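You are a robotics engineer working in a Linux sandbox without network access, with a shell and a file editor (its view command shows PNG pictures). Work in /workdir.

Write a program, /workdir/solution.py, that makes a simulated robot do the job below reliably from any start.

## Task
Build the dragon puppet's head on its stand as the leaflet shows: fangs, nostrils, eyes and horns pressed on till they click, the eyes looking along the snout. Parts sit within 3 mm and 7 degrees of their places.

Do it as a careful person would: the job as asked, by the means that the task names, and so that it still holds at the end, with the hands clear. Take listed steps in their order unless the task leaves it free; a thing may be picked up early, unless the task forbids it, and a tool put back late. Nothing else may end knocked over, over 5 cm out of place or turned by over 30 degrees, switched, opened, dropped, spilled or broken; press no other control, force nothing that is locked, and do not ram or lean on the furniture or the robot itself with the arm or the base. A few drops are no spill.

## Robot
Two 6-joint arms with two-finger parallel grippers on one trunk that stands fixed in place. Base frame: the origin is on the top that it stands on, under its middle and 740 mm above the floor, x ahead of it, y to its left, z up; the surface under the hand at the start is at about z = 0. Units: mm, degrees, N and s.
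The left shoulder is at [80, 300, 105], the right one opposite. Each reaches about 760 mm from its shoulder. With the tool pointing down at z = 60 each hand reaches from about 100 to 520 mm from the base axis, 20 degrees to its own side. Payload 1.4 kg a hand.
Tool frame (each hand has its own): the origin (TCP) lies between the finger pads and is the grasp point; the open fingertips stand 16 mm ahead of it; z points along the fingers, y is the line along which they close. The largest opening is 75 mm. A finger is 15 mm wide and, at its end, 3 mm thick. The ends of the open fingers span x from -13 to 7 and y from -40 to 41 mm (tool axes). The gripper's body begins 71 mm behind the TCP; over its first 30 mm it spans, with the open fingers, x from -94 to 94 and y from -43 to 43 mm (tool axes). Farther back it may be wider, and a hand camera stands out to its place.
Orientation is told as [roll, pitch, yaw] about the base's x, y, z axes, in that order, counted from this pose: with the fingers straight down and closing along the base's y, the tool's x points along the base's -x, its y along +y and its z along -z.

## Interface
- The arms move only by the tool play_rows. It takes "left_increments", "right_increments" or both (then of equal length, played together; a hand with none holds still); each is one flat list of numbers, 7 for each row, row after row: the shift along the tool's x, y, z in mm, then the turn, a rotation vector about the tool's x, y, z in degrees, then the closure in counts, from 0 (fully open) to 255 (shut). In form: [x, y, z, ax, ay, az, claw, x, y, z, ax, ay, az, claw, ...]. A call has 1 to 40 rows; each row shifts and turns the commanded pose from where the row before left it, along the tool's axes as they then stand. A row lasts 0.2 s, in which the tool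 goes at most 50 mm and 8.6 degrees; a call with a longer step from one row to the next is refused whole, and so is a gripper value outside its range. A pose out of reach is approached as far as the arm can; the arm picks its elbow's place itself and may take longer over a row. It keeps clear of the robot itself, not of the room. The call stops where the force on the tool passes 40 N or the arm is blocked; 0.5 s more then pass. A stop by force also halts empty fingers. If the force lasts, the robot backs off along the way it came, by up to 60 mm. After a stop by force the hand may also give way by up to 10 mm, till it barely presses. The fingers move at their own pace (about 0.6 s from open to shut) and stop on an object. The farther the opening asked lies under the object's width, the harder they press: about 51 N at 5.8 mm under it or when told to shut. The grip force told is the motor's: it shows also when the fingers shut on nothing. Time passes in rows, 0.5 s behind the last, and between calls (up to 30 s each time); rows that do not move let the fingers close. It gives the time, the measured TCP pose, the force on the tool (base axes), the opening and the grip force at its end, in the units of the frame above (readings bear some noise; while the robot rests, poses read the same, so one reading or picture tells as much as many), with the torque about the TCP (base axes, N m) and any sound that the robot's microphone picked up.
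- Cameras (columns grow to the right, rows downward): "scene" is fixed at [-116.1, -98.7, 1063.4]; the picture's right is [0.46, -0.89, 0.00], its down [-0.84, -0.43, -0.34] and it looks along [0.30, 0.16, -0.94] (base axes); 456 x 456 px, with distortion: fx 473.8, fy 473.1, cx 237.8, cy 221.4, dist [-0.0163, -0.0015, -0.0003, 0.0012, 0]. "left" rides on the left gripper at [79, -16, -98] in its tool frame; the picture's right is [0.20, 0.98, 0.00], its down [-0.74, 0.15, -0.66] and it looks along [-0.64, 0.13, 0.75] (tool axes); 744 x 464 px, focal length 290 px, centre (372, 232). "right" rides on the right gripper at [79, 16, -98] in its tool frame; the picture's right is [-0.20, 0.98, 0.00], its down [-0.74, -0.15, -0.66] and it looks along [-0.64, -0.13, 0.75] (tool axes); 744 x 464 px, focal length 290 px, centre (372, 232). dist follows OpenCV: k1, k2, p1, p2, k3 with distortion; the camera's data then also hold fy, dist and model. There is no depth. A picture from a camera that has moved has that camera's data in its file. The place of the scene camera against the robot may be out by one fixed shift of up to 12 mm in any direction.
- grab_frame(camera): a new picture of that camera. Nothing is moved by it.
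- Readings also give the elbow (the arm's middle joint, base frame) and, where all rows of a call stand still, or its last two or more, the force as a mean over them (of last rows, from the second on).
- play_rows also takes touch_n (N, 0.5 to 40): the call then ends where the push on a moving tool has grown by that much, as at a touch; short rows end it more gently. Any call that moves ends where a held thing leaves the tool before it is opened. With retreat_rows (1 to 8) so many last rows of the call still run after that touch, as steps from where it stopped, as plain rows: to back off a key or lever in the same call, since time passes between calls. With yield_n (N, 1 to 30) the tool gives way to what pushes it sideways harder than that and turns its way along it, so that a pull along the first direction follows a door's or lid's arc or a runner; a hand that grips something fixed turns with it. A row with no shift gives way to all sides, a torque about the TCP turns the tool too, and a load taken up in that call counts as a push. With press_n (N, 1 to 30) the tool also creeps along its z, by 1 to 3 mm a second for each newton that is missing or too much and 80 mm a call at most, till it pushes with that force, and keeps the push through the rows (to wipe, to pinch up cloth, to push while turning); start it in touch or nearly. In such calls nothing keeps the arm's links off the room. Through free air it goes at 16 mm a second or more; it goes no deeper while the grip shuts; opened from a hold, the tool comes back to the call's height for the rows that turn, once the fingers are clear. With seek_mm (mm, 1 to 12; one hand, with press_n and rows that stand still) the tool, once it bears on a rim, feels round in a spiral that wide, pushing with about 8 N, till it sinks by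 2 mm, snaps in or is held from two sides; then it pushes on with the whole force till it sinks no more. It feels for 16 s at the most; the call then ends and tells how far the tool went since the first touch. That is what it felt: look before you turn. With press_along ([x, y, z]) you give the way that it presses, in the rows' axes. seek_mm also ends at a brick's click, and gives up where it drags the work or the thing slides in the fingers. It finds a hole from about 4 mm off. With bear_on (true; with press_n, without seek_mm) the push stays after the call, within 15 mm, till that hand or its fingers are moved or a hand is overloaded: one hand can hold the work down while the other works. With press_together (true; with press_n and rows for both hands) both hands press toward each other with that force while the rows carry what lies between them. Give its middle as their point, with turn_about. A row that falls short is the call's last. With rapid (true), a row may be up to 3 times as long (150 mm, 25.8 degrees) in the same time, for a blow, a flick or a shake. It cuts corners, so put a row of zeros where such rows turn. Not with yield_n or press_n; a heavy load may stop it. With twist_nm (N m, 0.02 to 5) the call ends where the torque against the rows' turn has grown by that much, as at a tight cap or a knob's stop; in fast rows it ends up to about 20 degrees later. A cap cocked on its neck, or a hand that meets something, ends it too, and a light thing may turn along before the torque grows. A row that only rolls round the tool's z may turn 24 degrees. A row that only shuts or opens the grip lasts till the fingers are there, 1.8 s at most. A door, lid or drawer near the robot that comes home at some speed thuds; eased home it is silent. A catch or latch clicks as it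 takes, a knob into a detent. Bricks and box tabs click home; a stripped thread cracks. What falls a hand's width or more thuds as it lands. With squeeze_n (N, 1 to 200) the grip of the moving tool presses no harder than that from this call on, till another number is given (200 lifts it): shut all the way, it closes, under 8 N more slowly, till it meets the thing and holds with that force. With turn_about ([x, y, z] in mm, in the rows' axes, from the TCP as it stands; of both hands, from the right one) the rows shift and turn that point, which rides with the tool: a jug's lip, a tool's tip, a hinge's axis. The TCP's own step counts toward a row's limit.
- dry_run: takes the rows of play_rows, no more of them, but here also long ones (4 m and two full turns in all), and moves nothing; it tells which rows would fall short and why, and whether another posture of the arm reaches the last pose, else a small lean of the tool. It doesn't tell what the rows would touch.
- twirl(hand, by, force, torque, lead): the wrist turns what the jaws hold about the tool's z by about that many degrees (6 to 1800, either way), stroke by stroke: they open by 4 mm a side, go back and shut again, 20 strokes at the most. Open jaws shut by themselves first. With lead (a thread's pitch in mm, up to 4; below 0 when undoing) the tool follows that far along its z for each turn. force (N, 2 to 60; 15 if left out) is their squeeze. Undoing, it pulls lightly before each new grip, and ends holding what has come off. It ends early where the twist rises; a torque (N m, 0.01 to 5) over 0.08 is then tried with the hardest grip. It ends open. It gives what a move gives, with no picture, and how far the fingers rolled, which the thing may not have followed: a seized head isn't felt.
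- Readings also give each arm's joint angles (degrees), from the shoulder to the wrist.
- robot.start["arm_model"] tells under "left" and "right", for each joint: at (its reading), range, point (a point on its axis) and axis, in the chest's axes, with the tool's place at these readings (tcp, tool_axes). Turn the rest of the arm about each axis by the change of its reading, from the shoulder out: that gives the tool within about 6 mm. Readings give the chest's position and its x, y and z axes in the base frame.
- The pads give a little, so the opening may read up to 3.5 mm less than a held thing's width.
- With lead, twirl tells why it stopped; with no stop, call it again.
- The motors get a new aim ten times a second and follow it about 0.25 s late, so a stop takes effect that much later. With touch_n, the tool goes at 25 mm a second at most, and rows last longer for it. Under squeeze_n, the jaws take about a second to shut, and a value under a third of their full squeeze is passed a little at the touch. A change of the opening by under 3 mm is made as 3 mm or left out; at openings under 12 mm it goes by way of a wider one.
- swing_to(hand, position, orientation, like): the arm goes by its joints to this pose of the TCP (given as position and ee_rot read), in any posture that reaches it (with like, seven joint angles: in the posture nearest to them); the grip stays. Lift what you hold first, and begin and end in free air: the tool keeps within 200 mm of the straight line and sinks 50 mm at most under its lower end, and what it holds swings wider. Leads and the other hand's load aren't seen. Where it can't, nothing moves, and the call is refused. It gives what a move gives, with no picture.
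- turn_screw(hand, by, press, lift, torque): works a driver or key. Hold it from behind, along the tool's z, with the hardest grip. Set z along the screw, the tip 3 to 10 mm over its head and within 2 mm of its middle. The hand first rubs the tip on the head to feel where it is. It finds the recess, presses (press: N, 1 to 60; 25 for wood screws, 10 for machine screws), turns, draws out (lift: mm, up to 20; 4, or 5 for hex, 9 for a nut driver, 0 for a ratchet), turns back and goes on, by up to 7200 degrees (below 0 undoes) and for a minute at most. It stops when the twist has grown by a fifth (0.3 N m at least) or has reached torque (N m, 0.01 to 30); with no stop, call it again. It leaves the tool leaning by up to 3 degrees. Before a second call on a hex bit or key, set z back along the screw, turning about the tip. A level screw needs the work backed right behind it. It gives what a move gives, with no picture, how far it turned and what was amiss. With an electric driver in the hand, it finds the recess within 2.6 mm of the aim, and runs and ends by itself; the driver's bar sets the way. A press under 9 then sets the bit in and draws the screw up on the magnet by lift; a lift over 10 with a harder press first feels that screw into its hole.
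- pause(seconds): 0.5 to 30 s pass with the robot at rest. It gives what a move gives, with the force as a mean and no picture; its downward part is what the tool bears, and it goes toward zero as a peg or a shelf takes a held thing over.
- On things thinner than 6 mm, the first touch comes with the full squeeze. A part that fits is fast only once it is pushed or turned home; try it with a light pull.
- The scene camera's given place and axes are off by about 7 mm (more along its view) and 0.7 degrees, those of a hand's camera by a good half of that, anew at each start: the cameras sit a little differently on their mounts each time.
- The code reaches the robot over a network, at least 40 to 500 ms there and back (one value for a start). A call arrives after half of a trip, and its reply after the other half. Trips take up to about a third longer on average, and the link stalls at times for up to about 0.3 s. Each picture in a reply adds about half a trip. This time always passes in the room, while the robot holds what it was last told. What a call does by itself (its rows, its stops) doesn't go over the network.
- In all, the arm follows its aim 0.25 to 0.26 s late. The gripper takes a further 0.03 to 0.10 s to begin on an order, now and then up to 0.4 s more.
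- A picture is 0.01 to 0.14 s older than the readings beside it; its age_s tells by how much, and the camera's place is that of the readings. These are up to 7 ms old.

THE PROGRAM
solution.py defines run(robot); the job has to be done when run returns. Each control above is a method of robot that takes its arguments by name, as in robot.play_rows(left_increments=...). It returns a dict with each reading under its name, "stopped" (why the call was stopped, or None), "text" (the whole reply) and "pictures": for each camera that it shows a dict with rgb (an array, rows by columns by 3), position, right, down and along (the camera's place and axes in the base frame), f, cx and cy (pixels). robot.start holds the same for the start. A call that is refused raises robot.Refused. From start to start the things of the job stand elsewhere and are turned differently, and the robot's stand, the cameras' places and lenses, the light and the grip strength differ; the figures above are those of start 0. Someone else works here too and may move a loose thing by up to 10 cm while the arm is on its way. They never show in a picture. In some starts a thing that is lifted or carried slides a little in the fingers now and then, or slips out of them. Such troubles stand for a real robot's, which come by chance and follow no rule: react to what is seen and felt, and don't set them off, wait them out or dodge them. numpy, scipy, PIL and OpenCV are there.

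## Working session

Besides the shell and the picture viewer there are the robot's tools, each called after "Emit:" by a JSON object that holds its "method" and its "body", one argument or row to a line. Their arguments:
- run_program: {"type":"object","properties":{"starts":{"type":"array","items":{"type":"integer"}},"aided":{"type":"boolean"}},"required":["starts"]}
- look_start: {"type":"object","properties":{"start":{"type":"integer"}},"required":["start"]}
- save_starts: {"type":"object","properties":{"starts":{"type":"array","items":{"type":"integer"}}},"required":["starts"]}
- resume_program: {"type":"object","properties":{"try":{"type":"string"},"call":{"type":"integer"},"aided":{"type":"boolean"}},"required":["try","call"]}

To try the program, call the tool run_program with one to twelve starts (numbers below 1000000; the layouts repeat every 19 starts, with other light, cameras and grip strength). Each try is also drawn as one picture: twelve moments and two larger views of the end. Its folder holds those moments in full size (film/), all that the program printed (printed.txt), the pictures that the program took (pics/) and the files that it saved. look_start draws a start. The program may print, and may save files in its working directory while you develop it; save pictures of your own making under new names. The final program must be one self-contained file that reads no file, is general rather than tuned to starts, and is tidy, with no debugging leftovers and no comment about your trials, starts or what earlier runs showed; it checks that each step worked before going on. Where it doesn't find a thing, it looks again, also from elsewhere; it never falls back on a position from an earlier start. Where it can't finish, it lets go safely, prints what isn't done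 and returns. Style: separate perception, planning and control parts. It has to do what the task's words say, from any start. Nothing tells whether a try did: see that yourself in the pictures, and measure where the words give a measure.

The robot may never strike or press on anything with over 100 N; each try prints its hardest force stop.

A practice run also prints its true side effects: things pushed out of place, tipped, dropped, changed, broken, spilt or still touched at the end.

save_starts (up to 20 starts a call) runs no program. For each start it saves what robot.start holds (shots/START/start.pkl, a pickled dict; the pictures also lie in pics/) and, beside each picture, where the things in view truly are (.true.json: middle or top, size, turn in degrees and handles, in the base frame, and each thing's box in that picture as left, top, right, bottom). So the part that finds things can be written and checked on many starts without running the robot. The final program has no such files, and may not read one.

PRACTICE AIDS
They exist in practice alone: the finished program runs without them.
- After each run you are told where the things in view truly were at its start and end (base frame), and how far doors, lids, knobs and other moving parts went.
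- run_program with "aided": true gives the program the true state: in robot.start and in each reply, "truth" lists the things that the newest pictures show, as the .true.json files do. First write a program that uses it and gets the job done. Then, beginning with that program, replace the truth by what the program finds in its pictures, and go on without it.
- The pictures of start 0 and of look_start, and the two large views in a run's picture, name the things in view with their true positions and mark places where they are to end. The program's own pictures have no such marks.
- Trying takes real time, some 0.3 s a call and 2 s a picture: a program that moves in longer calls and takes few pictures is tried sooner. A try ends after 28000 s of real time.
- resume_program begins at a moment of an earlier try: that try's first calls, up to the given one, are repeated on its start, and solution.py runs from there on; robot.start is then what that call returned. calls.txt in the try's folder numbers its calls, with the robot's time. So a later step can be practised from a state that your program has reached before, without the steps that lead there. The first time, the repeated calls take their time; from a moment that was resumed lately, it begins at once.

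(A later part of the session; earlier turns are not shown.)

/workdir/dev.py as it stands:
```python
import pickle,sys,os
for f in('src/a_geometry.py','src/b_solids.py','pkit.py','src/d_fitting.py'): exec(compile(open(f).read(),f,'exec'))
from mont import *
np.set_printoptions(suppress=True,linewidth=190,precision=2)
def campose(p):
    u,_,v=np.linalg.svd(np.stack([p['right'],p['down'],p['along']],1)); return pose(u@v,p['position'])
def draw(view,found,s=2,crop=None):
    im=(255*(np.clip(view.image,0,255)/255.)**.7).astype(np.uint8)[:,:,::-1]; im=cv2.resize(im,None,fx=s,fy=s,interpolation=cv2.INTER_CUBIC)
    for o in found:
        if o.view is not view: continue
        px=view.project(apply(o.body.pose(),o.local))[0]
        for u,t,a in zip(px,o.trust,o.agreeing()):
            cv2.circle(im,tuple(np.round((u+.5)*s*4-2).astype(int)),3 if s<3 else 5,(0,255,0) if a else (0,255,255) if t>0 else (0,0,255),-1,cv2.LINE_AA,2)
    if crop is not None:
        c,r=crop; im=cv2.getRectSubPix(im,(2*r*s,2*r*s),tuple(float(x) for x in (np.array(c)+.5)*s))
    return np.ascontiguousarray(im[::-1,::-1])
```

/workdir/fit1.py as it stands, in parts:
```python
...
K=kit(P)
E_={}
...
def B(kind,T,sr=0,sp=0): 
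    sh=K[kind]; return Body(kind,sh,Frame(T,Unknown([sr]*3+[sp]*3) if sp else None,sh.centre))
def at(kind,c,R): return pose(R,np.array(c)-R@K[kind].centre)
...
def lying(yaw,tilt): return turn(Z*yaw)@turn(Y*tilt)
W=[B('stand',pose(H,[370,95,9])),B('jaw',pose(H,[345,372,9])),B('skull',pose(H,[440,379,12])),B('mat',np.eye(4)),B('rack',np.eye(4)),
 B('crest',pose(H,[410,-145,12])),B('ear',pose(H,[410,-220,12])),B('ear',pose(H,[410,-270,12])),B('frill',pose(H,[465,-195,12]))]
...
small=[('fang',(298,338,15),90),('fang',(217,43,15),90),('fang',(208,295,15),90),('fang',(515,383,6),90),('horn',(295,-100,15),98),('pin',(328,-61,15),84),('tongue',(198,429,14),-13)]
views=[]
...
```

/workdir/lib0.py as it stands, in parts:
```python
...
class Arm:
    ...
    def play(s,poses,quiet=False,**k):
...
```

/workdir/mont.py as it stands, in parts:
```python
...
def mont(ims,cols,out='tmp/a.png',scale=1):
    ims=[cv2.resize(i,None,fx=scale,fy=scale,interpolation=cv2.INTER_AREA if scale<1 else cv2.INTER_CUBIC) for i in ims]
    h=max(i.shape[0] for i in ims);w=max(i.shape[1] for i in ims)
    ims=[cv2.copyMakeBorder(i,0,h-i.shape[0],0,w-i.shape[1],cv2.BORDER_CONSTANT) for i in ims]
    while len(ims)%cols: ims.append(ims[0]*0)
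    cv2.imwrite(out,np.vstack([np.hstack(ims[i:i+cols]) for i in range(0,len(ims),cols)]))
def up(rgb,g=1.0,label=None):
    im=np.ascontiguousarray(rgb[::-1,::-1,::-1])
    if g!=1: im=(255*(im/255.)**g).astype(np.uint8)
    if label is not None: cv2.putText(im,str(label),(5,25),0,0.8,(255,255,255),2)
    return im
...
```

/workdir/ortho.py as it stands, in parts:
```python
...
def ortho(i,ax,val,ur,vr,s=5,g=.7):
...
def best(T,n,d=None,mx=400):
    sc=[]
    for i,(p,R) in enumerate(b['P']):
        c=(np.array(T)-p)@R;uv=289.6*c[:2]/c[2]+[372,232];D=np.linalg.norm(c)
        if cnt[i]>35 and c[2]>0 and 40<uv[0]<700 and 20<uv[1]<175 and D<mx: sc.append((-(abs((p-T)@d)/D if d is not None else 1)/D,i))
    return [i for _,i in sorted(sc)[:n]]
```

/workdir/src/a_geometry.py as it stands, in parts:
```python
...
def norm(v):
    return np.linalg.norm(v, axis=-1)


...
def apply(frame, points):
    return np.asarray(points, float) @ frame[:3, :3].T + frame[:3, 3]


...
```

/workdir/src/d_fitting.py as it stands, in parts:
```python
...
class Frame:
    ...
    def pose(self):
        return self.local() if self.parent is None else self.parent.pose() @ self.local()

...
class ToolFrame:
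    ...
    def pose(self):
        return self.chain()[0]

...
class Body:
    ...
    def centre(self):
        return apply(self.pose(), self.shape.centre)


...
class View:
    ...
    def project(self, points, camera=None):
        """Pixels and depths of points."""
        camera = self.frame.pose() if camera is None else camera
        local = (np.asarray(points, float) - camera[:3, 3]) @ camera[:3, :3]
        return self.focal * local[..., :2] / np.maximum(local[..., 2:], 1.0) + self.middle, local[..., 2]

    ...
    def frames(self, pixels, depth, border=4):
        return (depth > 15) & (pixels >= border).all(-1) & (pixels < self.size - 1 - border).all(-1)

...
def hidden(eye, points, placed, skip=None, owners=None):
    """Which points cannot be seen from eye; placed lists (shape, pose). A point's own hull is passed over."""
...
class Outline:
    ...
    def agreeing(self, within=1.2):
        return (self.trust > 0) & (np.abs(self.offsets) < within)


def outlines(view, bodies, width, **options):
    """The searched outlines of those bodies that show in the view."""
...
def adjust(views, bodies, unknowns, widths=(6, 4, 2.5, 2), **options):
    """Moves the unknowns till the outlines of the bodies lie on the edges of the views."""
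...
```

```bash
cd /workdir && cat mont.py lib0.py kin.py col0.py gen.py main0.py ortho.py; ls shots/0 shots/0/pics runs runs/006_start0 | head -60
```

```text
import sys,pickle,cv2,numpy as np
def mont(ims,cols,out='tmp/a.png',scale=1):
    ims=[cv2.resize(i,None,fx=scale,fy=scale,interpolation=cv2.INTER_AREA if scale<1 else cv2.INTER_CUBIC) for i in ims]
    h=max(i.shape[0] for i in ims);w=max(i.shape[1] for i in ims)
    ims=[cv2.copyMakeBorder(i,0,h-i.shape[0],0,w-i.shape[1],cv2.BORDER_CONSTANT) for i in ims]
    while len(ims)%cols: ims.append(ims[0]*0)
    cv2.imwrite(out,np.vstack([np.hstack(ims[i:i+cols]) for i in range(0,len(ims),cols)]))
def up(rgb,g=1.0,label=None):
    im=np.ascontiguousarray(rgb[::-1,::-1,::-1])
    if g!=1: im=(255*(im/255.)**g).astype(np.uint8)
    if label is not None: cv2.putText(im,str(label),(5,25),0,0.8,(255,255,255),2)
    return im
def scat(x,y,c=None,title='',w=250,h=170,ylim=None):
    im=np.full((h,w,3),255,np.uint8); x=np.array(x,float);y=np.array(y,float)
    x0,x1=x.min()-1e-6,x.max()+1e-6; y0,y1=ylim or (y.min()-1e-6,y.max()+1e-6)
    for i in range(len(x)):
        cv2.circle(im,(int(10+(w-20)*(x[i]-x0)/(x1-x0)),int(h-18-(h-36)*(y[i]-y0)/(y1-y0))),2,(0,0,200) if c is not None and c[i]>0 else (200,0,0),-1)
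    cv2.putText(im,f'{title} y {y0:.2f}..{y1:.2f}',(3,12),0,.4,(0,0,0));cv2.putText(im,f'{x0:.2f}..{x1:.2f}',(80,h-4),0,.4,(0,0,0));cv2.rectangle(im,(0,0),(w-1,h-1),(0,0,0))
    return im
import cv2, pickle
class Arm:
    def __init__(s,robot,side):
        s.r=robot; s.side=side; s.claw=0; s.upd(robot.start); s.cp=s.p.copy(); s.cR=s.R.copy(); s.log=[]
    def upd(s,d):
        s.d=d; s.q=np.delete(d[s.side+'_joint angles'],2); s.p,s.R=fk(s.side,s.q)
    def play(s,poses,quiet=False,**k):
        rows=[];p0,Ra=s.cp,s.cR
        for p,R in poses:
            rows+=list(Ra.T@(p-p0))+list(Rot.from_matrix(Ra.T@R).as_rotvec(degrees=True))+[s.claw]; p0,Ra=p,R
        for i in range(0,len(rows),280):
            d=s.r.play_rows(**{s.side+'_increments':[float(x) for x in rows[i:i+280]]},**k)
            if d['stopped'] or 'out of reach' in d['text']: print('STOP',d['stopped'],[l for l in d['text'].split('\n') if 'reach' in l]); break
        s.cp,s.cR=p0,Ra; s.upd(d)
        if not quiet: print(s.side,'cmd',p0.round(1),to_rpy(Ra).round(1),'err',(s.p-p0).round(1),'dq',(s.q-ik(s.side,p0,Ra)).round(2),'F',d[s.side+'_contact_force'])
        return d
    def line(s,p,R,step=40,ang=7,**k):
        p=np.array(p,float); rv=Rot.from_matrix(s.cR.T@R).as_rotvec()
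        n=max(1,int(math.ceil(max(np.linalg.norm(p-s.cp)/step,np.degrees(np.linalg.norm(rv))/ang))))
        return s.play([(s.cp+(p-s.cp)*i/n,s.cR@Rot.from_rotvec(rv*i/n).as_matrix()) for i in range(1,n+1)],**k)
    def joint(s,p,R,**k):
        q1=ik(s.side,np.array(p,float),R); q0=ik(s.side,s.cp,s.cR)
        assert margin(q1)>1,(p,q1)
        for n in range(1,200):
            ps=[fk(s.side,q0+(q1-q0)*i/n) for i in range(n+1)]
            if all(np.linalg.norm(a[0]-b[0])<45 and np.degrees(Rot.from_matrix(a[1].T@b[1]).magnitude())<8 for a,b in zip(ps,ps[1:])): break
        return s.play(ps[1:],**k)
    def shot(s,tag=''):
        d=s.r.grab_frame(camera=s.side); pic=d['pictures'][s.side]
        s.log.append(dict(side=s.side,q=s.q,tag=tag,pic=pic,truth=d.get('truth'),open=s.d[s.side+'_opening'],qc=ik(s.side,s.cp,s.cR),F=s.d[s.side+'_contact_force'],M=s.d[s.side+'_moment']))
        return pic
import numpy as np, math
from scipy.spatial.transform import Rotation as Rot
R0=np.diag([-1.,1.,-1.])
def rpy(r): return Rot.from_euler('xyz',r,degrees=True).as_matrix()@R0
def to_rpy(R): return Rot.from_matrix(R@R0.T).as_euler('xyz',degrees=True)
L1,L2,L3,L4,OFF,EO=264.0,252.25,74.0,166.3,44.0,13.77
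LO=np.array([-148,-88,2,-88,2,-118.]);HI=np.array([173,118,175,88,178,118.])
def fk(side,q,full=False):
    s=1 if side=='left' else -1
    q=np.radians(q); a=-s*q[0]
    e=np.array([math.cos(a),math.sin(a),0]); n=np.array([-e[1],e[0],0]); Z=np.array([0,0,1.])
    d=lambda t: math.sin(t)*e+math.cos(t)*Z
    S=np.array([60,300*s,105.])+20*e
    E=S+L1*d(q[1]); P=E+L2*d(q[1]+q[2]-math.radians(EO))
    t=q[1]+q[2]+q[3]; u=d(t); x0=d(t+math.pi/2)
    W=P+L3*u
    b=s*(q[4]-math.pi/2)
    z=math.cos(b)*u+math.sin(b)*n; y0=np.cross(z,x0)
    c=-s*q[5]
    x=math.cos(c)*x0+math.sin(c)*y0; y=np.cross(z,x)
    p=W+L4*z+OFF*x
    R=np.stack([x,y,z],1)
    return (p,R,(S,E,P,W)) if full else (p,R)
def ik(side,p,R):
    s=1 if side=='left' else -1
    x,y,z=R.T
    W=p-L4*z-OFF*x
    v=W-np.array([60,300*s,105.]); a=math.atan2(v[1],v[0])
    e=np.array([math.cos(a),math.sin(a),0]); n=np.array([-e[1],e[0],0]); Z=np.array([0,0,1.])
    b=math.asin(np.clip(z@n,-1,1)); t=math.atan2(z@e,z[2])%(2*math.pi)
    u=math.sin(t)*e+math.cos(t)*Z; x0=math.cos(t)*e-math.sin(t)*Z; y0=np.cross(z,x0)
    c=math.atan2(x@y0,x@x0)
    P=v-L3*u; r=P@e-20; h=P[2]
    cs=(r*r+h*h-L1*L1-L2*L2)/(2*L1*L2)
    if abs(cs)>1: return None
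    el=math.acos(cs)
    q2=math.atan2(r,h)-math.atan2(L2*math.sin(el),L1+L2*cs)
    q3=el+math.radians(EO)
    return np.degrees([-s*a,q2,q3,t-q2-q3,math.pi/2+s*b,-s*c])
def margin(q): return -99 if q is None else min((q-LO).min(),(HI-q).min())
CAM={'left':(np.array([79,-16,-98.]),np.array([[.2,.98,0],[-.74,.15,-.66],[-.64,.13,.75]]).T),'right':(np.array([79,16,-98.]),np.array([[-.2,.98,0],[-.74,-.15,-.66],[-.64,-.13,.75]]).T)}
def spheres(side,q,op=75):
    p,R,(S,E,P,W)=fk(side,q,True)
    t=[]
    for s in(-1,1):
        t+=[(-3,s*(op/2+2),10,8),(-10,s*(op/2+5),-10,14),(-25,s*(op/2+10),-35,22),(-25,s*(op/2+12),-62,25),(-65,s*(op/2+12),-62,25)]
        t+=[(-25,s*35,-88,25),(-70,s*35,-88,25)]
    t+=[(-44,0,-120,40),(-44,0,-165,40),(-84,0,-166,40)]+[tuple(CAM[side][0]+[5,0,-8])+(25,),(30,0,-130,15)]
    t=np.array(t,float); c=p+t[:,:3]@R.T
    a=[E+(P-E)*k for k in(0,.2,.4,.6,.8,1)]
    return np.vstack([c,a]),np.r_[t[:,3],[45]*6]
def clear(side,q,boxes):
    c,r=spheres(side,q); m=(c[:,2]-r-9).min()
    for ce,R,h in boxes:
        d=np.abs((c-ce)@R)-h
        m=min(m,(np.linalg.norm(np.maximum(d,0),axis=1)+np.minimum(d.max(1),0)-r).min())
    return m
def box(lo,hi): lo=np.array(lo,float);hi=np.array(hi,float); return ((lo+hi)/2,np.eye(3),(hi-lo)/2)
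def boxes0(dy=0):
    Rl=Rot.from_euler('y',25,degrees=True).as_matrix()
    return [box([410,250+dy,0],[470,505+dy,78]),box([315,250+dy,0],[375,495+dy,48]),box([330,5+dy,0],[410,185+dy,76]),box([390,-300+dy,0],[480,-110+dy,86]),box([100,-400+dy,0],[400,500+dy,37]),
      (np.array([522,110+dy,0])+Rl@[10,0,170],Rl,np.array([10,220,170.])),box([-60,-60,0],[60,60,900]),box([0,230,0],[130,370,200]),box([0,-370,0],[130,-230,200])]
def pathok(side,a,b,boxes,m=10):
    n=int(np.abs(a-b).max()/3)+2
    return all(clear(side,a+(b-a)*k,boxes)>m for k in np.linspace(0,1,n))
def view_pose(side,T,D,uv,R):
    c,C=CAM[side]; d=np.array([(uv[0]-372)/290,(uv[1]-232)/290,1]); d/=np.linalg.norm(d)
    return np.array(T)-R@(c+C@d*D)
exec(open('kin.py').read());exec(open('col0.py').read())
rng=np.random.default_rng(0);B=boxes0()
tg={'left':[('jaw',(345,440,30),120,4),('jaw',(345,300,40),130,4),('jawall',(345,370,30),190,4),('skull',(440,450,55),125,4),('skull',(440,320,65),125,5),('skullall',(440,380,55),200,3),('stand',(370,95,50),160,5),('tongue',(198,429,14),140,4),('fang',(298,338,15),120,3),('fang',(217,43,15),120,2),('dowel',(250,-20,15),130,2)],
'right':[('rack',(410,-145,35),120,4),('rack',(410,-245,35),120,4),('frill',(465,-195,50),150,4),('pin',(328,-61,15),120,4),('horn',(295,-100,15),120,3),('nos',(328,-162,15),115,3),('eye',(338,-268,22),115,5),('stand',(370,95,50),170,4),('dowel',(250,-20,15),120,2),('nos',(151,-183,6),130,2)]}
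plan={}
for side in tg:
    home=ik(side,np.array([380,300 if side=='left' else -300,220.]),rpy([0,-25,0])); cur=home; out=[]
    for name,T,D,n in tg[side]:
        cand=[]
        for it in range(6000):
            R=Rot.from_euler('z',rng.uniform(-180,180),degrees=True).as_matrix()@rpy([rng.normal()*12,rng.uniform(-50,25),0])
            uv=(rng.uniform(300,440),rng.uniform(70,170)); p=view_pose(side,T,D*rng.uniform(1.0,1.45),uv,R); q=ik(side,p,R)
            if margin(q)>4 and q[2]>35 and clear(side,q,B)>14:
                v=p+R@CAM[side][0]-T; cand.append((q,v/np.linalg.norm(v)))
        if not cand: print("none",name); continue
        ch=[cand[0]]
        while len(ch)<n: ch.append(max(cand,key=lambda c:min(np.linalg.norm(c[1]-x[1]) for x in ch)))
        for q,v in ch:
            if not pathok(side,cur,q,B):
                for it in range(3000):
                    w=(cur+q)/2+rng.normal(size=6)*min(40,5+it/20)
                    if margin(w)>3 and w[2]>35 and pathok(side,cur,w,B) and pathok(side,w,q,B): out.append((None,w.round(2).tolist())); break
                else: print('fail',name); continue
            out.append((name,q.round(2).tolist())); cur=q
        print(side,name,len(cand))
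    if not pathok(side,cur,home,B):
        for it in range(3000):
            w=(cur+home)/2+rng.normal(size=6)*min(40,5+it/20)
            if margin(w)>3 and pathok(side,cur,w,B) and pathok(side,w,home,B): out.append((None,w.round(2).tolist())); break
    out.append((None,home.round(2).tolist())); plan[side]=out
open('main0.py','w').write('PLAN='+repr(plan)+'''
def run(robot):
    A={s:Arm(robot,s) for s in PLAN}
    A['left'].joint([380,300,220],rpy([0,-25,0]),quiet=True); A['right'].joint([380,-300,220],rpy([0,-25,0]),quiet=True)
    for s in PLAN:
        for name,q in PLAN[s]:
            A[s].joint(*fk(s,np.array(q)),quiet=True)
            if name: A[s].shot(name)
        for c in (64,128,192,255,0):
            A[s].claw=c; A[s].play([(A[s].cp,A[s].cR)]*2,quiet=True); A[s].shot('fing')
    pickle.dump(A['left'].log+A['right'].log,open('log.pkl','wb'))
''')
def run(robot):
    L=Arm(robot,'left'); rec=[]
    def note(tag):
        d=L.d; rec.append(dict(tag=tag,t=d['t'],q=L.q,qc=ik('left',L.cp,L.cR),p=L.p,cp=L.cp,F=d['left_contact_force'],M=d['left_moment'],stop=d['stopped']))
    L.claw=255
    L.line([330,200,130],rpy([0,0,0]),quiet=True); L.line([270,190,60],rpy([0,0,0]),quiet=True); note('arrive')
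    for k in range(4): L.upd(robot.pause(seconds=0.5)); note('pause')
    for ax in range(3):
        for sg in [1]*8+[-1]*8:
            L.line(L.cp+np.eye(3)[ax]*.5*sg,L.cR,quiet=True); note('step%d'%ax)
    for pit in (0,-25):
        L.line([270,190,60],rpy([0,pit,0]),quiet=True); L.line([270,190,38],L.cR,quiet=True)
        for k in range(25):
            d=L.line(L.cp-[0,0,1.5],L.cR,quiet=True); note('press%d'%pit)
            if k%6==0: L.shot('press')
            if d['stopped'] or d['left_contact_force'][2]>28: break
        L.shot('press')
        for k in range(3): L.upd(robot.pause(seconds=1)); note('hold')
        L.line([270,190,60],L.cR,quiet=True); note('up')
    L.line([270,190,38],L.cR,quiet=True)
    d=L.line([270,190,5],L.cR,step=2,touch_n=3); print(d['text']); note('touch')
    L.play([(L.cp,L.cR)]*2); note('after')
    d=L.play([(L.cp,L.cR)]*20,press_n=20,press_along=[float(x) for x in L.cR.T@[0,0,-1]]); print(d['text']); note('pressn')
    L.play([(L.cp,L.cR)]*2); note('after')
    L.line(L.cp+[0,0,60],L.cR); note('up')
    pickle.dump((rec,L.log),open('log.pkl','wb'))
import pickle,cv2,numpy as np
from mont import *
b=pickle.load(open('tmp/ba.pkl','rb'));log=pickle.load(open('runs/006_start0/log.pkl','rb'))
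b['P']=[(p+[19,3.3,0],R) for p,R in b['P']]
cnt=np.bincount(b['O'][:,0].astype(int),minlength=len(log))
def ortho(i,ax,val,ur,vr,s=5,g=.7):
    # ax = (u axis, v axis, fixed axis)
    us=np.arange(ur[0],ur[1],np.sign(ur[1]-ur[0])/s);vs=np.arange(vr[0],vr[1],np.sign(vr[1]-vr[0])/s)
    U,V=np.meshgrid(us,vs);X=np.zeros(U.shape+(3,));X[...,ax[0]]=U;X[...,ax[1]]=V;X[...,ax[2]]=val
    p,R=b['P'][i];c=(X-p)@R;uv=(289.6*c[...,:2]/c[...,2:]+[371.5,231.5]).astype(np.float32)
    im=cv2.remap(log[i]['pic']['rgb'][:,:,::-1],uv[...,0],uv[...,1],cv2.INTER_CUBIC); im=(255*(im/255.)**g).astype(np.uint8)
    for u in range(int(min(ur))//10*10,int(max(ur)),10):
        x=int(round(abs(u-ur[0])*s))
        if min(ur)<u:
            if u%20==0: cv2.putText(im,str(u),(x-12,10),0,.35,(255,255,255))
            for v in range(int(min(vr))//10*10+10,int(max(vr)),10): cv2.circle(im,(x,int(round(abs(v-vr[0])*s))),1,(255,255,255),-1)
    for v in range(int(min(vr))//10*10+10,int(max(vr)),10): cv2.putText(im,str(v),(0,int(abs(v-vr[0])*s)+4),0,.35,(255,255,255))
    cv2.putText(im,str(i),(im.shape[1]-25,im.shape[0]-5),0,.45,(0,255,255))
    return im
def best(T,n,d=None,mx=400):
    sc=[]
    for i,(p,R) in enumerate(b['P']):
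        c=(np.array(T)-p)@R;uv=289.6*c[:2]/c[2]+[372,232];D=np.linalg.norm(c)
        if cnt[i]>35 and c[2]>0 and 40<uv[0]<700 and 20<uv[1]<175 and D<mx: sc.append((-(abs((p-T)@d)/D if d is not None else 1)/D,i))
    return [i for _,i in sorted(sc)[:n]]
runs:
002_start1
003_start0
004_start0
005_start0
006_start0
007_start0

runs/006_start0:
calls.txt
film
film.png
log.pkl
pics
printed.txt
solution.py

shots/0:
pics
start.pkl

shots/0/pics:
000_left.json
000_left.png
000_left.true.json
000_right.json
000_right.png
000_right.true.json
000_scene.json
000_scene.png
000_scene.true.json
```

View /workdir/start0/pics/000_scene.png

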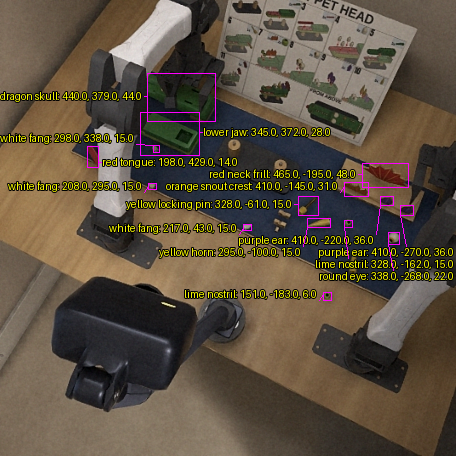

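View /workdir/tmp/a.png

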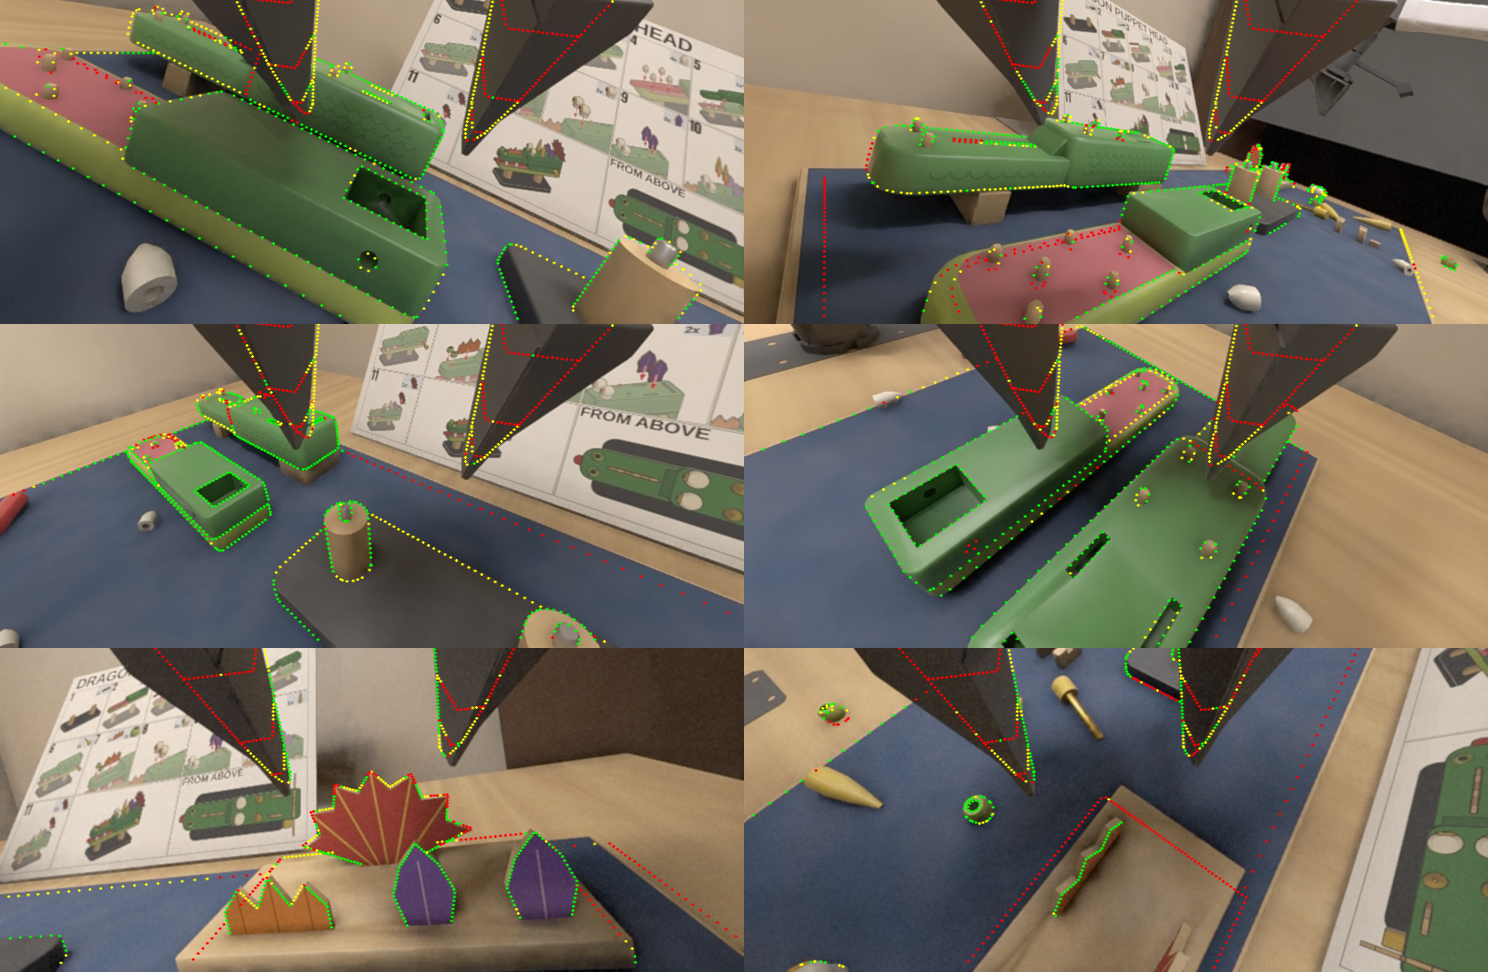

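```bash
cd /workdir && cat > v.py <<'E'
from mont import *
log=pickle.load(open('runs/004_start0/log.pkl','rb'))
print([(i,l['side'],l['tag']) for i,l in enumerate(log)])
mont([up(l['pic']['rgb'],.8,i) for i,l in enumerate(log)],4,scale=.55)
E
python3 v.py
```

```text
[(0, 'left', 'closed'), (1, 'left', 'half'), (2, 'left', 'leaflet'), (3, 'left', 'leaflet'), (4, 'left', 'leaflet'), (5, 'left', 'leaflet'), (6, 'left', 'leaflet'), (7, 'left', 'leaflet'), (8, 'left', 'leaflet'), (9, 'left', 'leaflet'), (10, 'right', 'grip'), (11, 'right', 'grip'), (12, 'right', 'grip'), (13, 'right', 'grip')]
```

View /workdir/tmp/a.png

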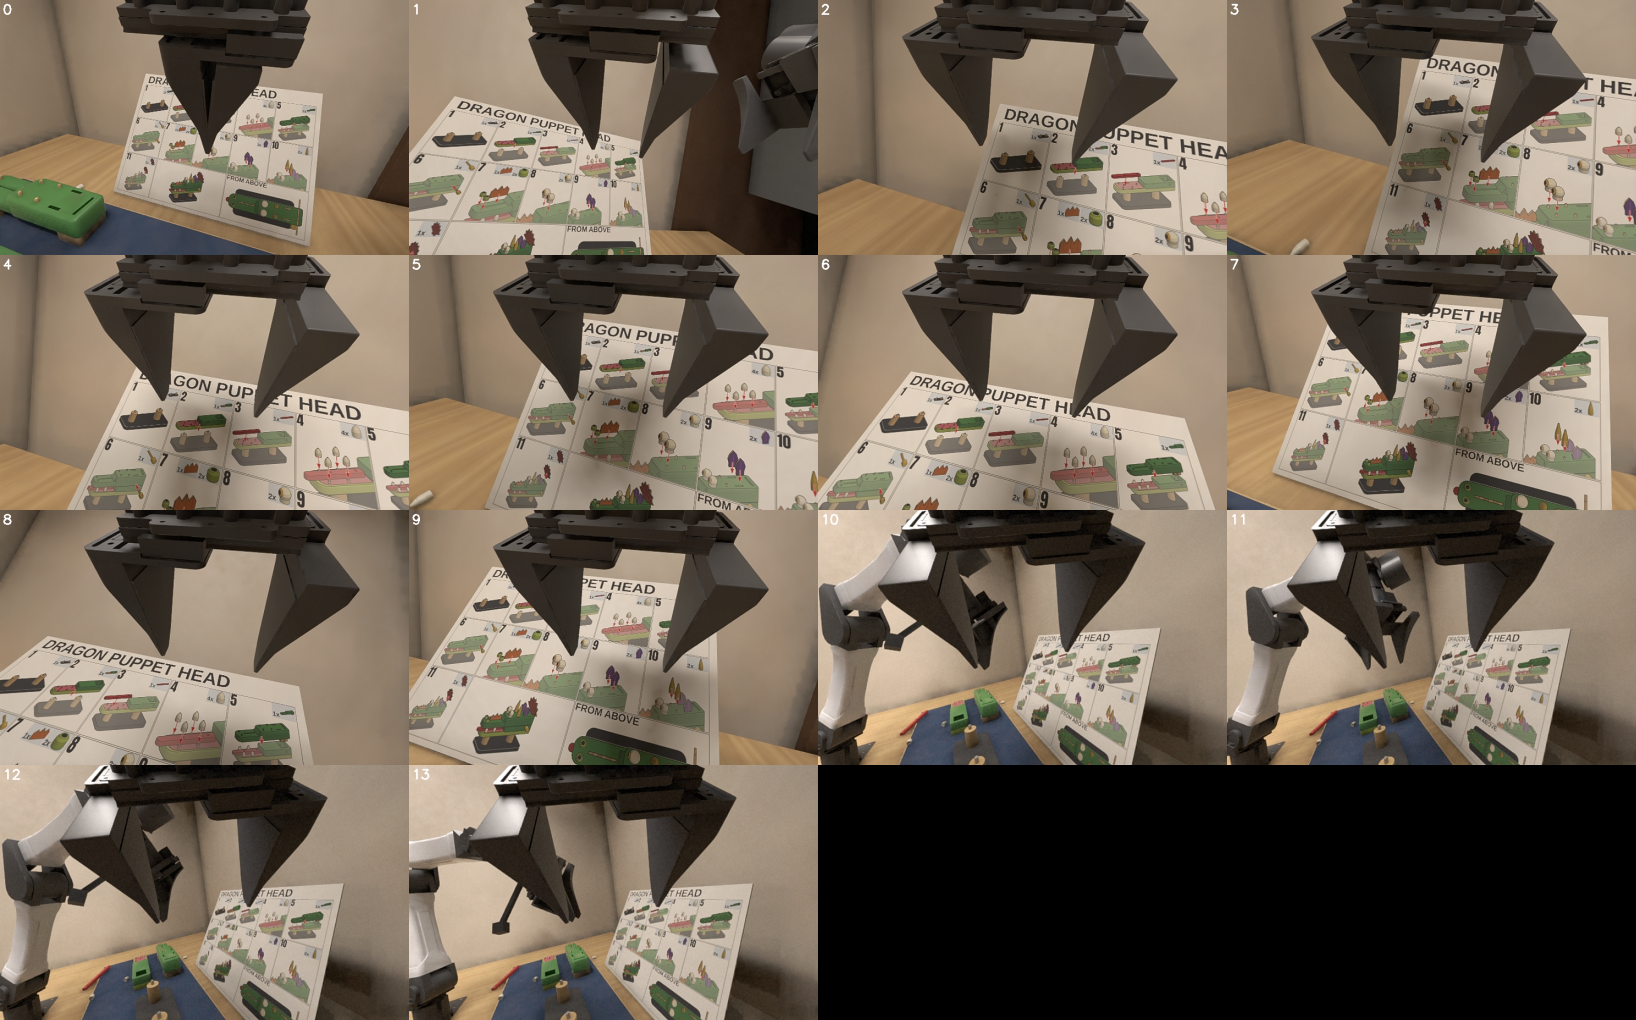

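```bash
cd /workdir && cat > fit2.py <<'E'
exec(open('fit1.py').read())
def loadcal():
    a,b=pickle.load(open('tmp/cal.pkl','rb'))
    for u,v in zip([u for e in E_.values() for u in e.unknowns],a): u.value=v.copy()
    for v,x in zip(views,b): v.tool.play.value=x.copy()
def savecal(): pickle.dump(([u.value for e in E_.values() for u in e.unknowns],[v.tool.play.value for v in views]),open('tmp/cal.pkl','wb'))
loadcal()
def near(c,n=6,mx=260):
    out=[]
    for v in views:
        px,d=v.project(c)
        if v.frames(px,d,25) and px[1]<330 and norm(v.eye()-c)<mx and not hidden(v.eye(),np.array([c],float),[(b.shape,b.pose()) for b in v.bodies[-3:]])[0]: out.append((norm(v.eye()-c),v.i))
    return [views[i] for _,i in sorted(out)[:n]]
def score(f): return sum((o.trust*o.agreeing()).sum() for o in f)/(1+sum(len(o.trust) for o in f))
if os.path.exists('tmp/small.pkl'): S=pickle.load(open('tmp/small.pkl','rb'))
else:
    S=[]
    for kind,c,tilt in small:
        c=np.array(c,float); vs=near(c,4,400); best=[]
        for yaw in range(0,360,30):
          for tl in((tilt,) if kind!='tongue' else (13,-13)):
            b=B(kind,at(kind,c,lying(yaw,tl)),20,2)
            for v in vs: v.bodies.insert(0,b)
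            f=adjust(vs,[b],[b.frame.error],(8,5,3,2)); best.append((score(f),b.pose()))
            for v in vs: v.bodies.remove(b)
        best.sort(key=lambda x:-x[0]); print(kind,[round(x[0],2) for x in best[:4]],apply(best[0][1],K[kind].centre),best[0][1][:3,2]); S.append((kind,best[0][1]))
    pickle.dump(S,open('tmp/small.pkl','wb'))
for kind,T in S:
    b=B(kind,T,5,1); W.append(b)
    for v in views: v.bodies.insert(0,b)
def gallery(b,n=4,r=None,s=4,c=None,f=None):
    c=b.centre() if c is None else apply(b.pose(),c); out=[]
    for v in near(c,n,420):
        px,d=v.project(c); rr=r or int(b.shape.radius*290/d*1.25)+4; s=max(1,int(round(150/rr)))
        out.append(cv2.resize(draw(v,outlines(v,[b],2.5) if f is None else f,s,(px,rr)),(300,300),interpolation=cv2.INTER_AREA))
    return out+[np.zeros((300,300,3),np.uint8)]*(n-len(out))
E
cat > t2.py <<'E'
exec(open('fit2.py').read())
mont([im for b in W[9:] if b.kind!='mat' for im in gallery(b,3)][:30],6,scale=.9)
E
time python3 t2.py
```

```text
fang [np.float64(0.61), np.float64(0.6), np.float64(0.59), np.float64(0.28)] [298.6  337.99  15.31] [0.53 0.85 0.  ]
fang [np.float64(0.44), np.float64(0.44), np.float64(0.42), np.float64(0.39)] [216.32  43.16  16.61] [ 0.8 -0.6 -0. ]
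fang [np.float64(0.41), np.float64(0.39), np.float64(0.37), np.float64(0.34)] [205.73 296.44  15.07] [0.09 0.99 0.05]
fang [np.float64(0.64), np.float64(0.61), np.float64(0.6), np.float64(0.59)] [513.09 381.29   3.63] [-0.98  0.17 -0.01]
horn [np.float64(0.68), np.float64(0.67), np.float64(0.41), np.float64(0.29)] [294.25 -98.79  14.89] [-0.61  0.78 -0.14]
pin [np.float64(0.44), np.float64(0.44), np.float64(0.16), np.float64(0.14)] [328.39 -60.78  14.91] [-0.94  0.32  0.12]
tongue [np.float64(0.44), np.float64(0.4), np.float64(0.24), np.float64(0.21)] [196.23 428.53  14.11] [-0.48  0.14  0.87]
real	0m5.687s
user	0m5.097s
sys	0m0.700s
```

View /workdir/tmp/a.png

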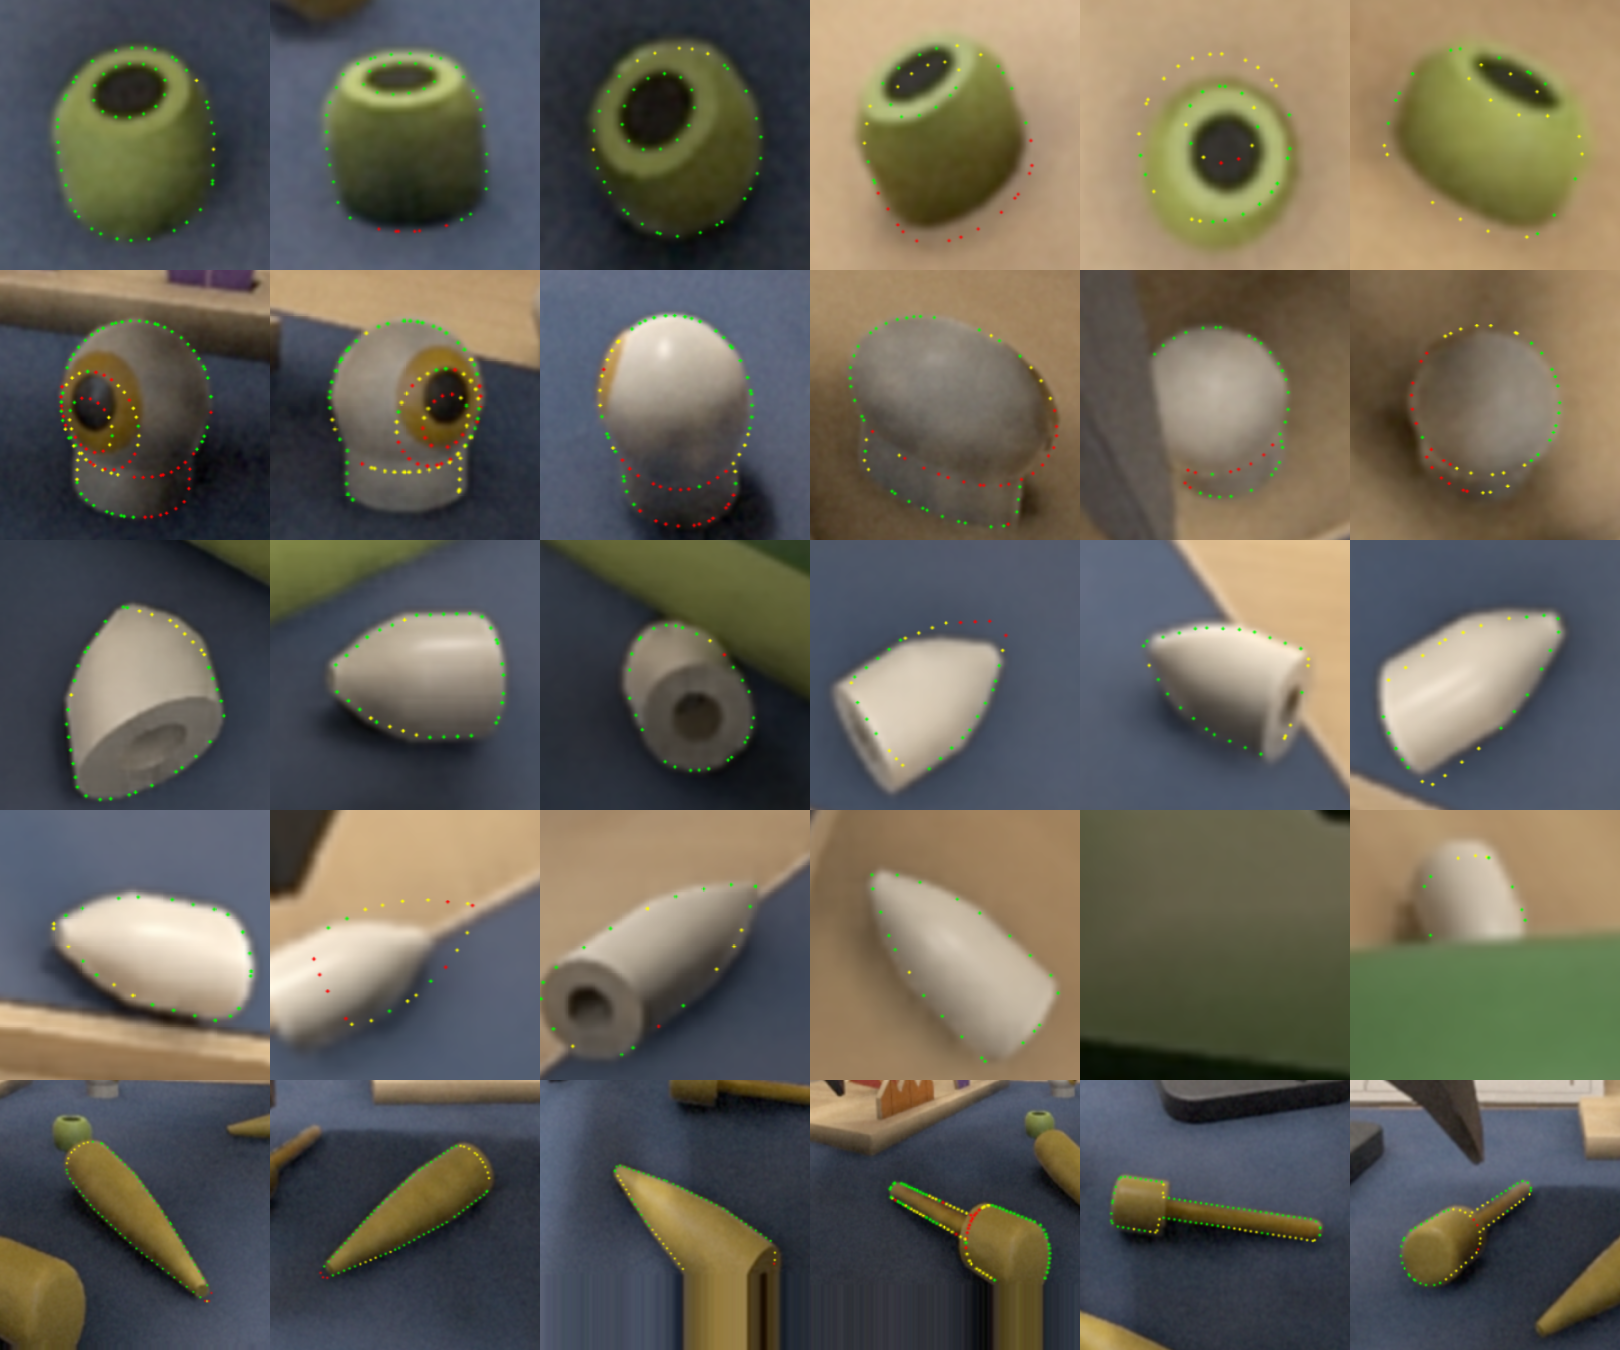

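```bash
cd /workdir && cat > v.py <<'E'
exec(open('ortho.py').read())
Zv=np.array([0,0,1.])
ims=[ortho(i,(1,0,2),21,(-80,-330),(520,360),2) for i in best((440,-200,21),3,Zv)]
ims+=[ortho(i,(1,0,2),9,(560,310),(520,360),2) for i in (9,16,13)]
ims+=[ortho(i,(1,0,2),21,(30,-70),(290,226),5) for i in best((250,-20,15),3,Zv)]
ims+=[ortho(i,(1,0,2),21,(220,-30),(450,290),2) for i in best((370,95,21),3,Zv)]
mont(ims,3)
E
python3 v.py
```

```text
(no output)
```

View /workdir/tmp/a.png

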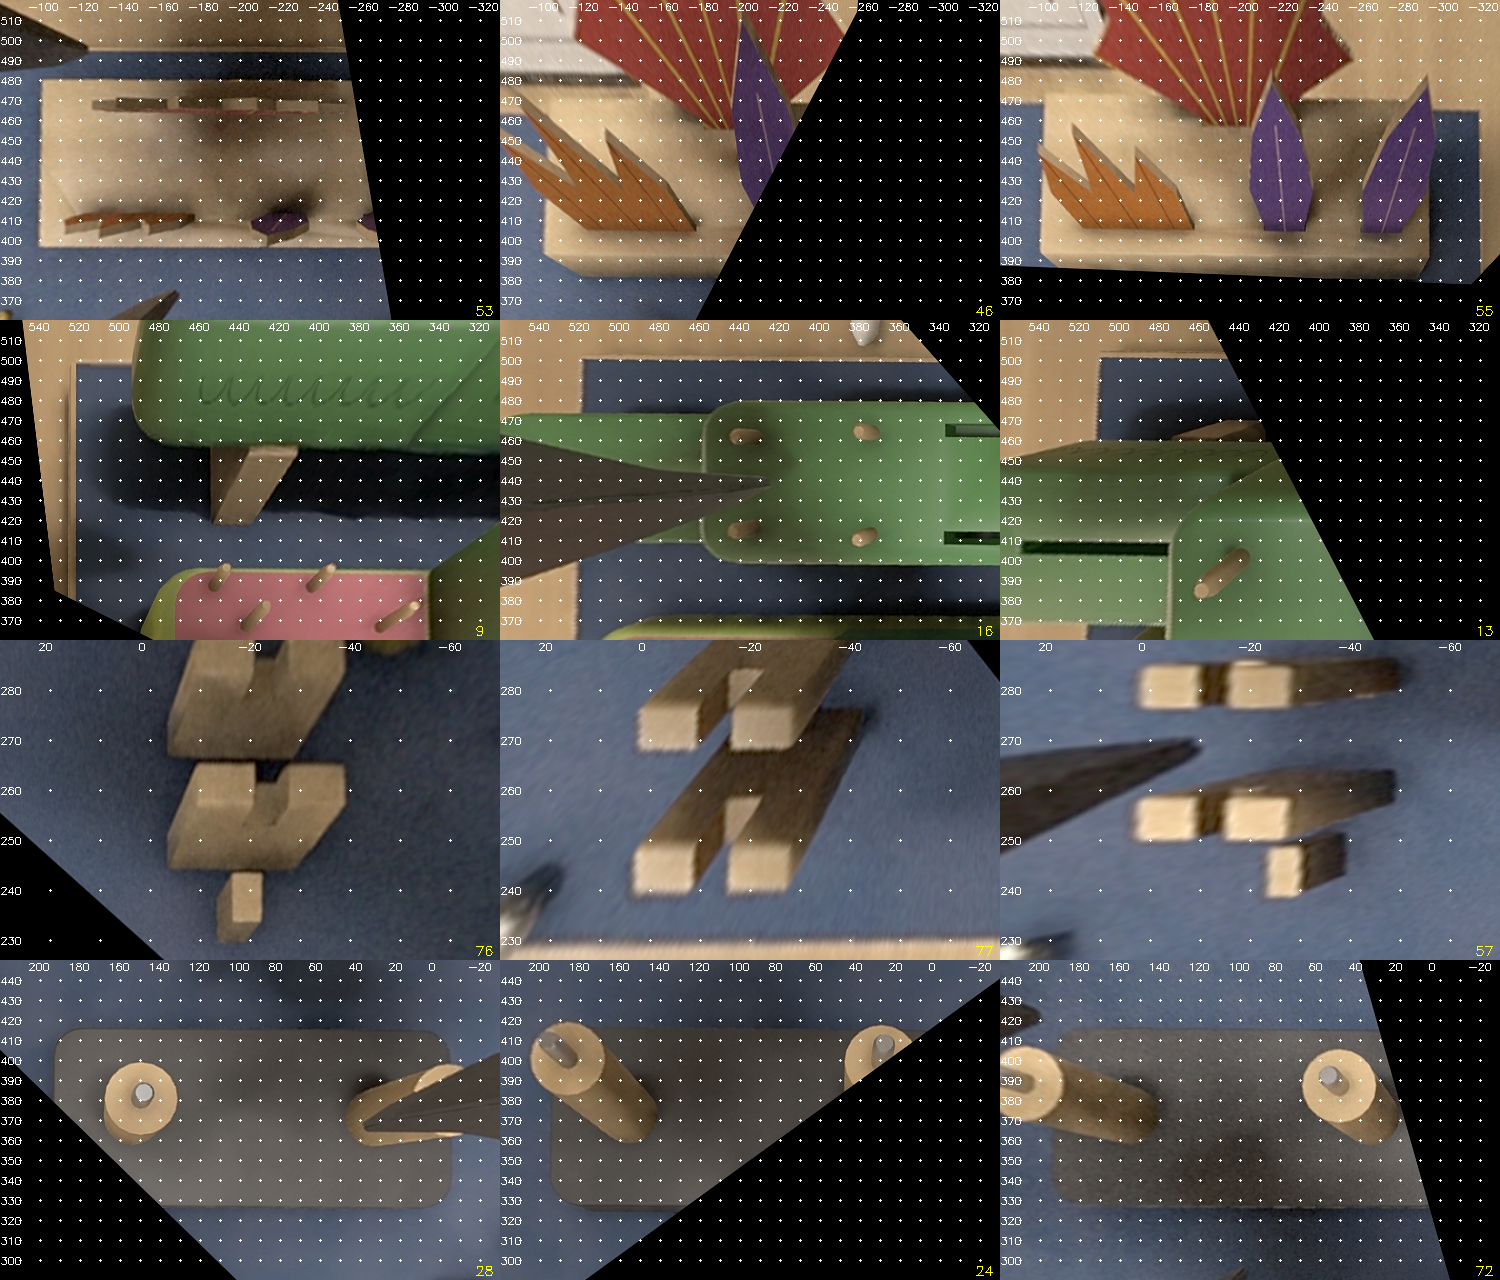

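```bash
cd /workdir && cat > v.py <<'E'
exec(open('ortho.py').read())
Zv=np.array([0,0,1.])
ims=[ortho(i,(1,0,2),25,(500,360),(380,310),3.5) for i in best((345,440,25),3,Zv)]
ims+=[ortho(i,(1,0,2),47,(385,245),(380,310),3.5) for i in best((345,290,47),3,Zv)]
ims+=[ortho(i,(1,0,2),52,(510,370),(475,405),3.5) for i in best((440,460,52),3,Zv)]
ims+=[ortho(i,(1,0,2),68,(395,250),(475,405),3.4) for i in best((440,320,68),3,Zv)]
Xv=np.array([1,0,0.])
ims+=[ortho(i,(1,2,0),319,(500,245),(70,0),1.9) for i in best((319,370,30),3,Xv)]
ims+=[ortho(i,(1,2,0),412,(510,250),(90,0),1.9) for i in best((412,380,45),3,Xv)]
mont(ims,3)
E
python3 v.py
```

```text
(no output)
```

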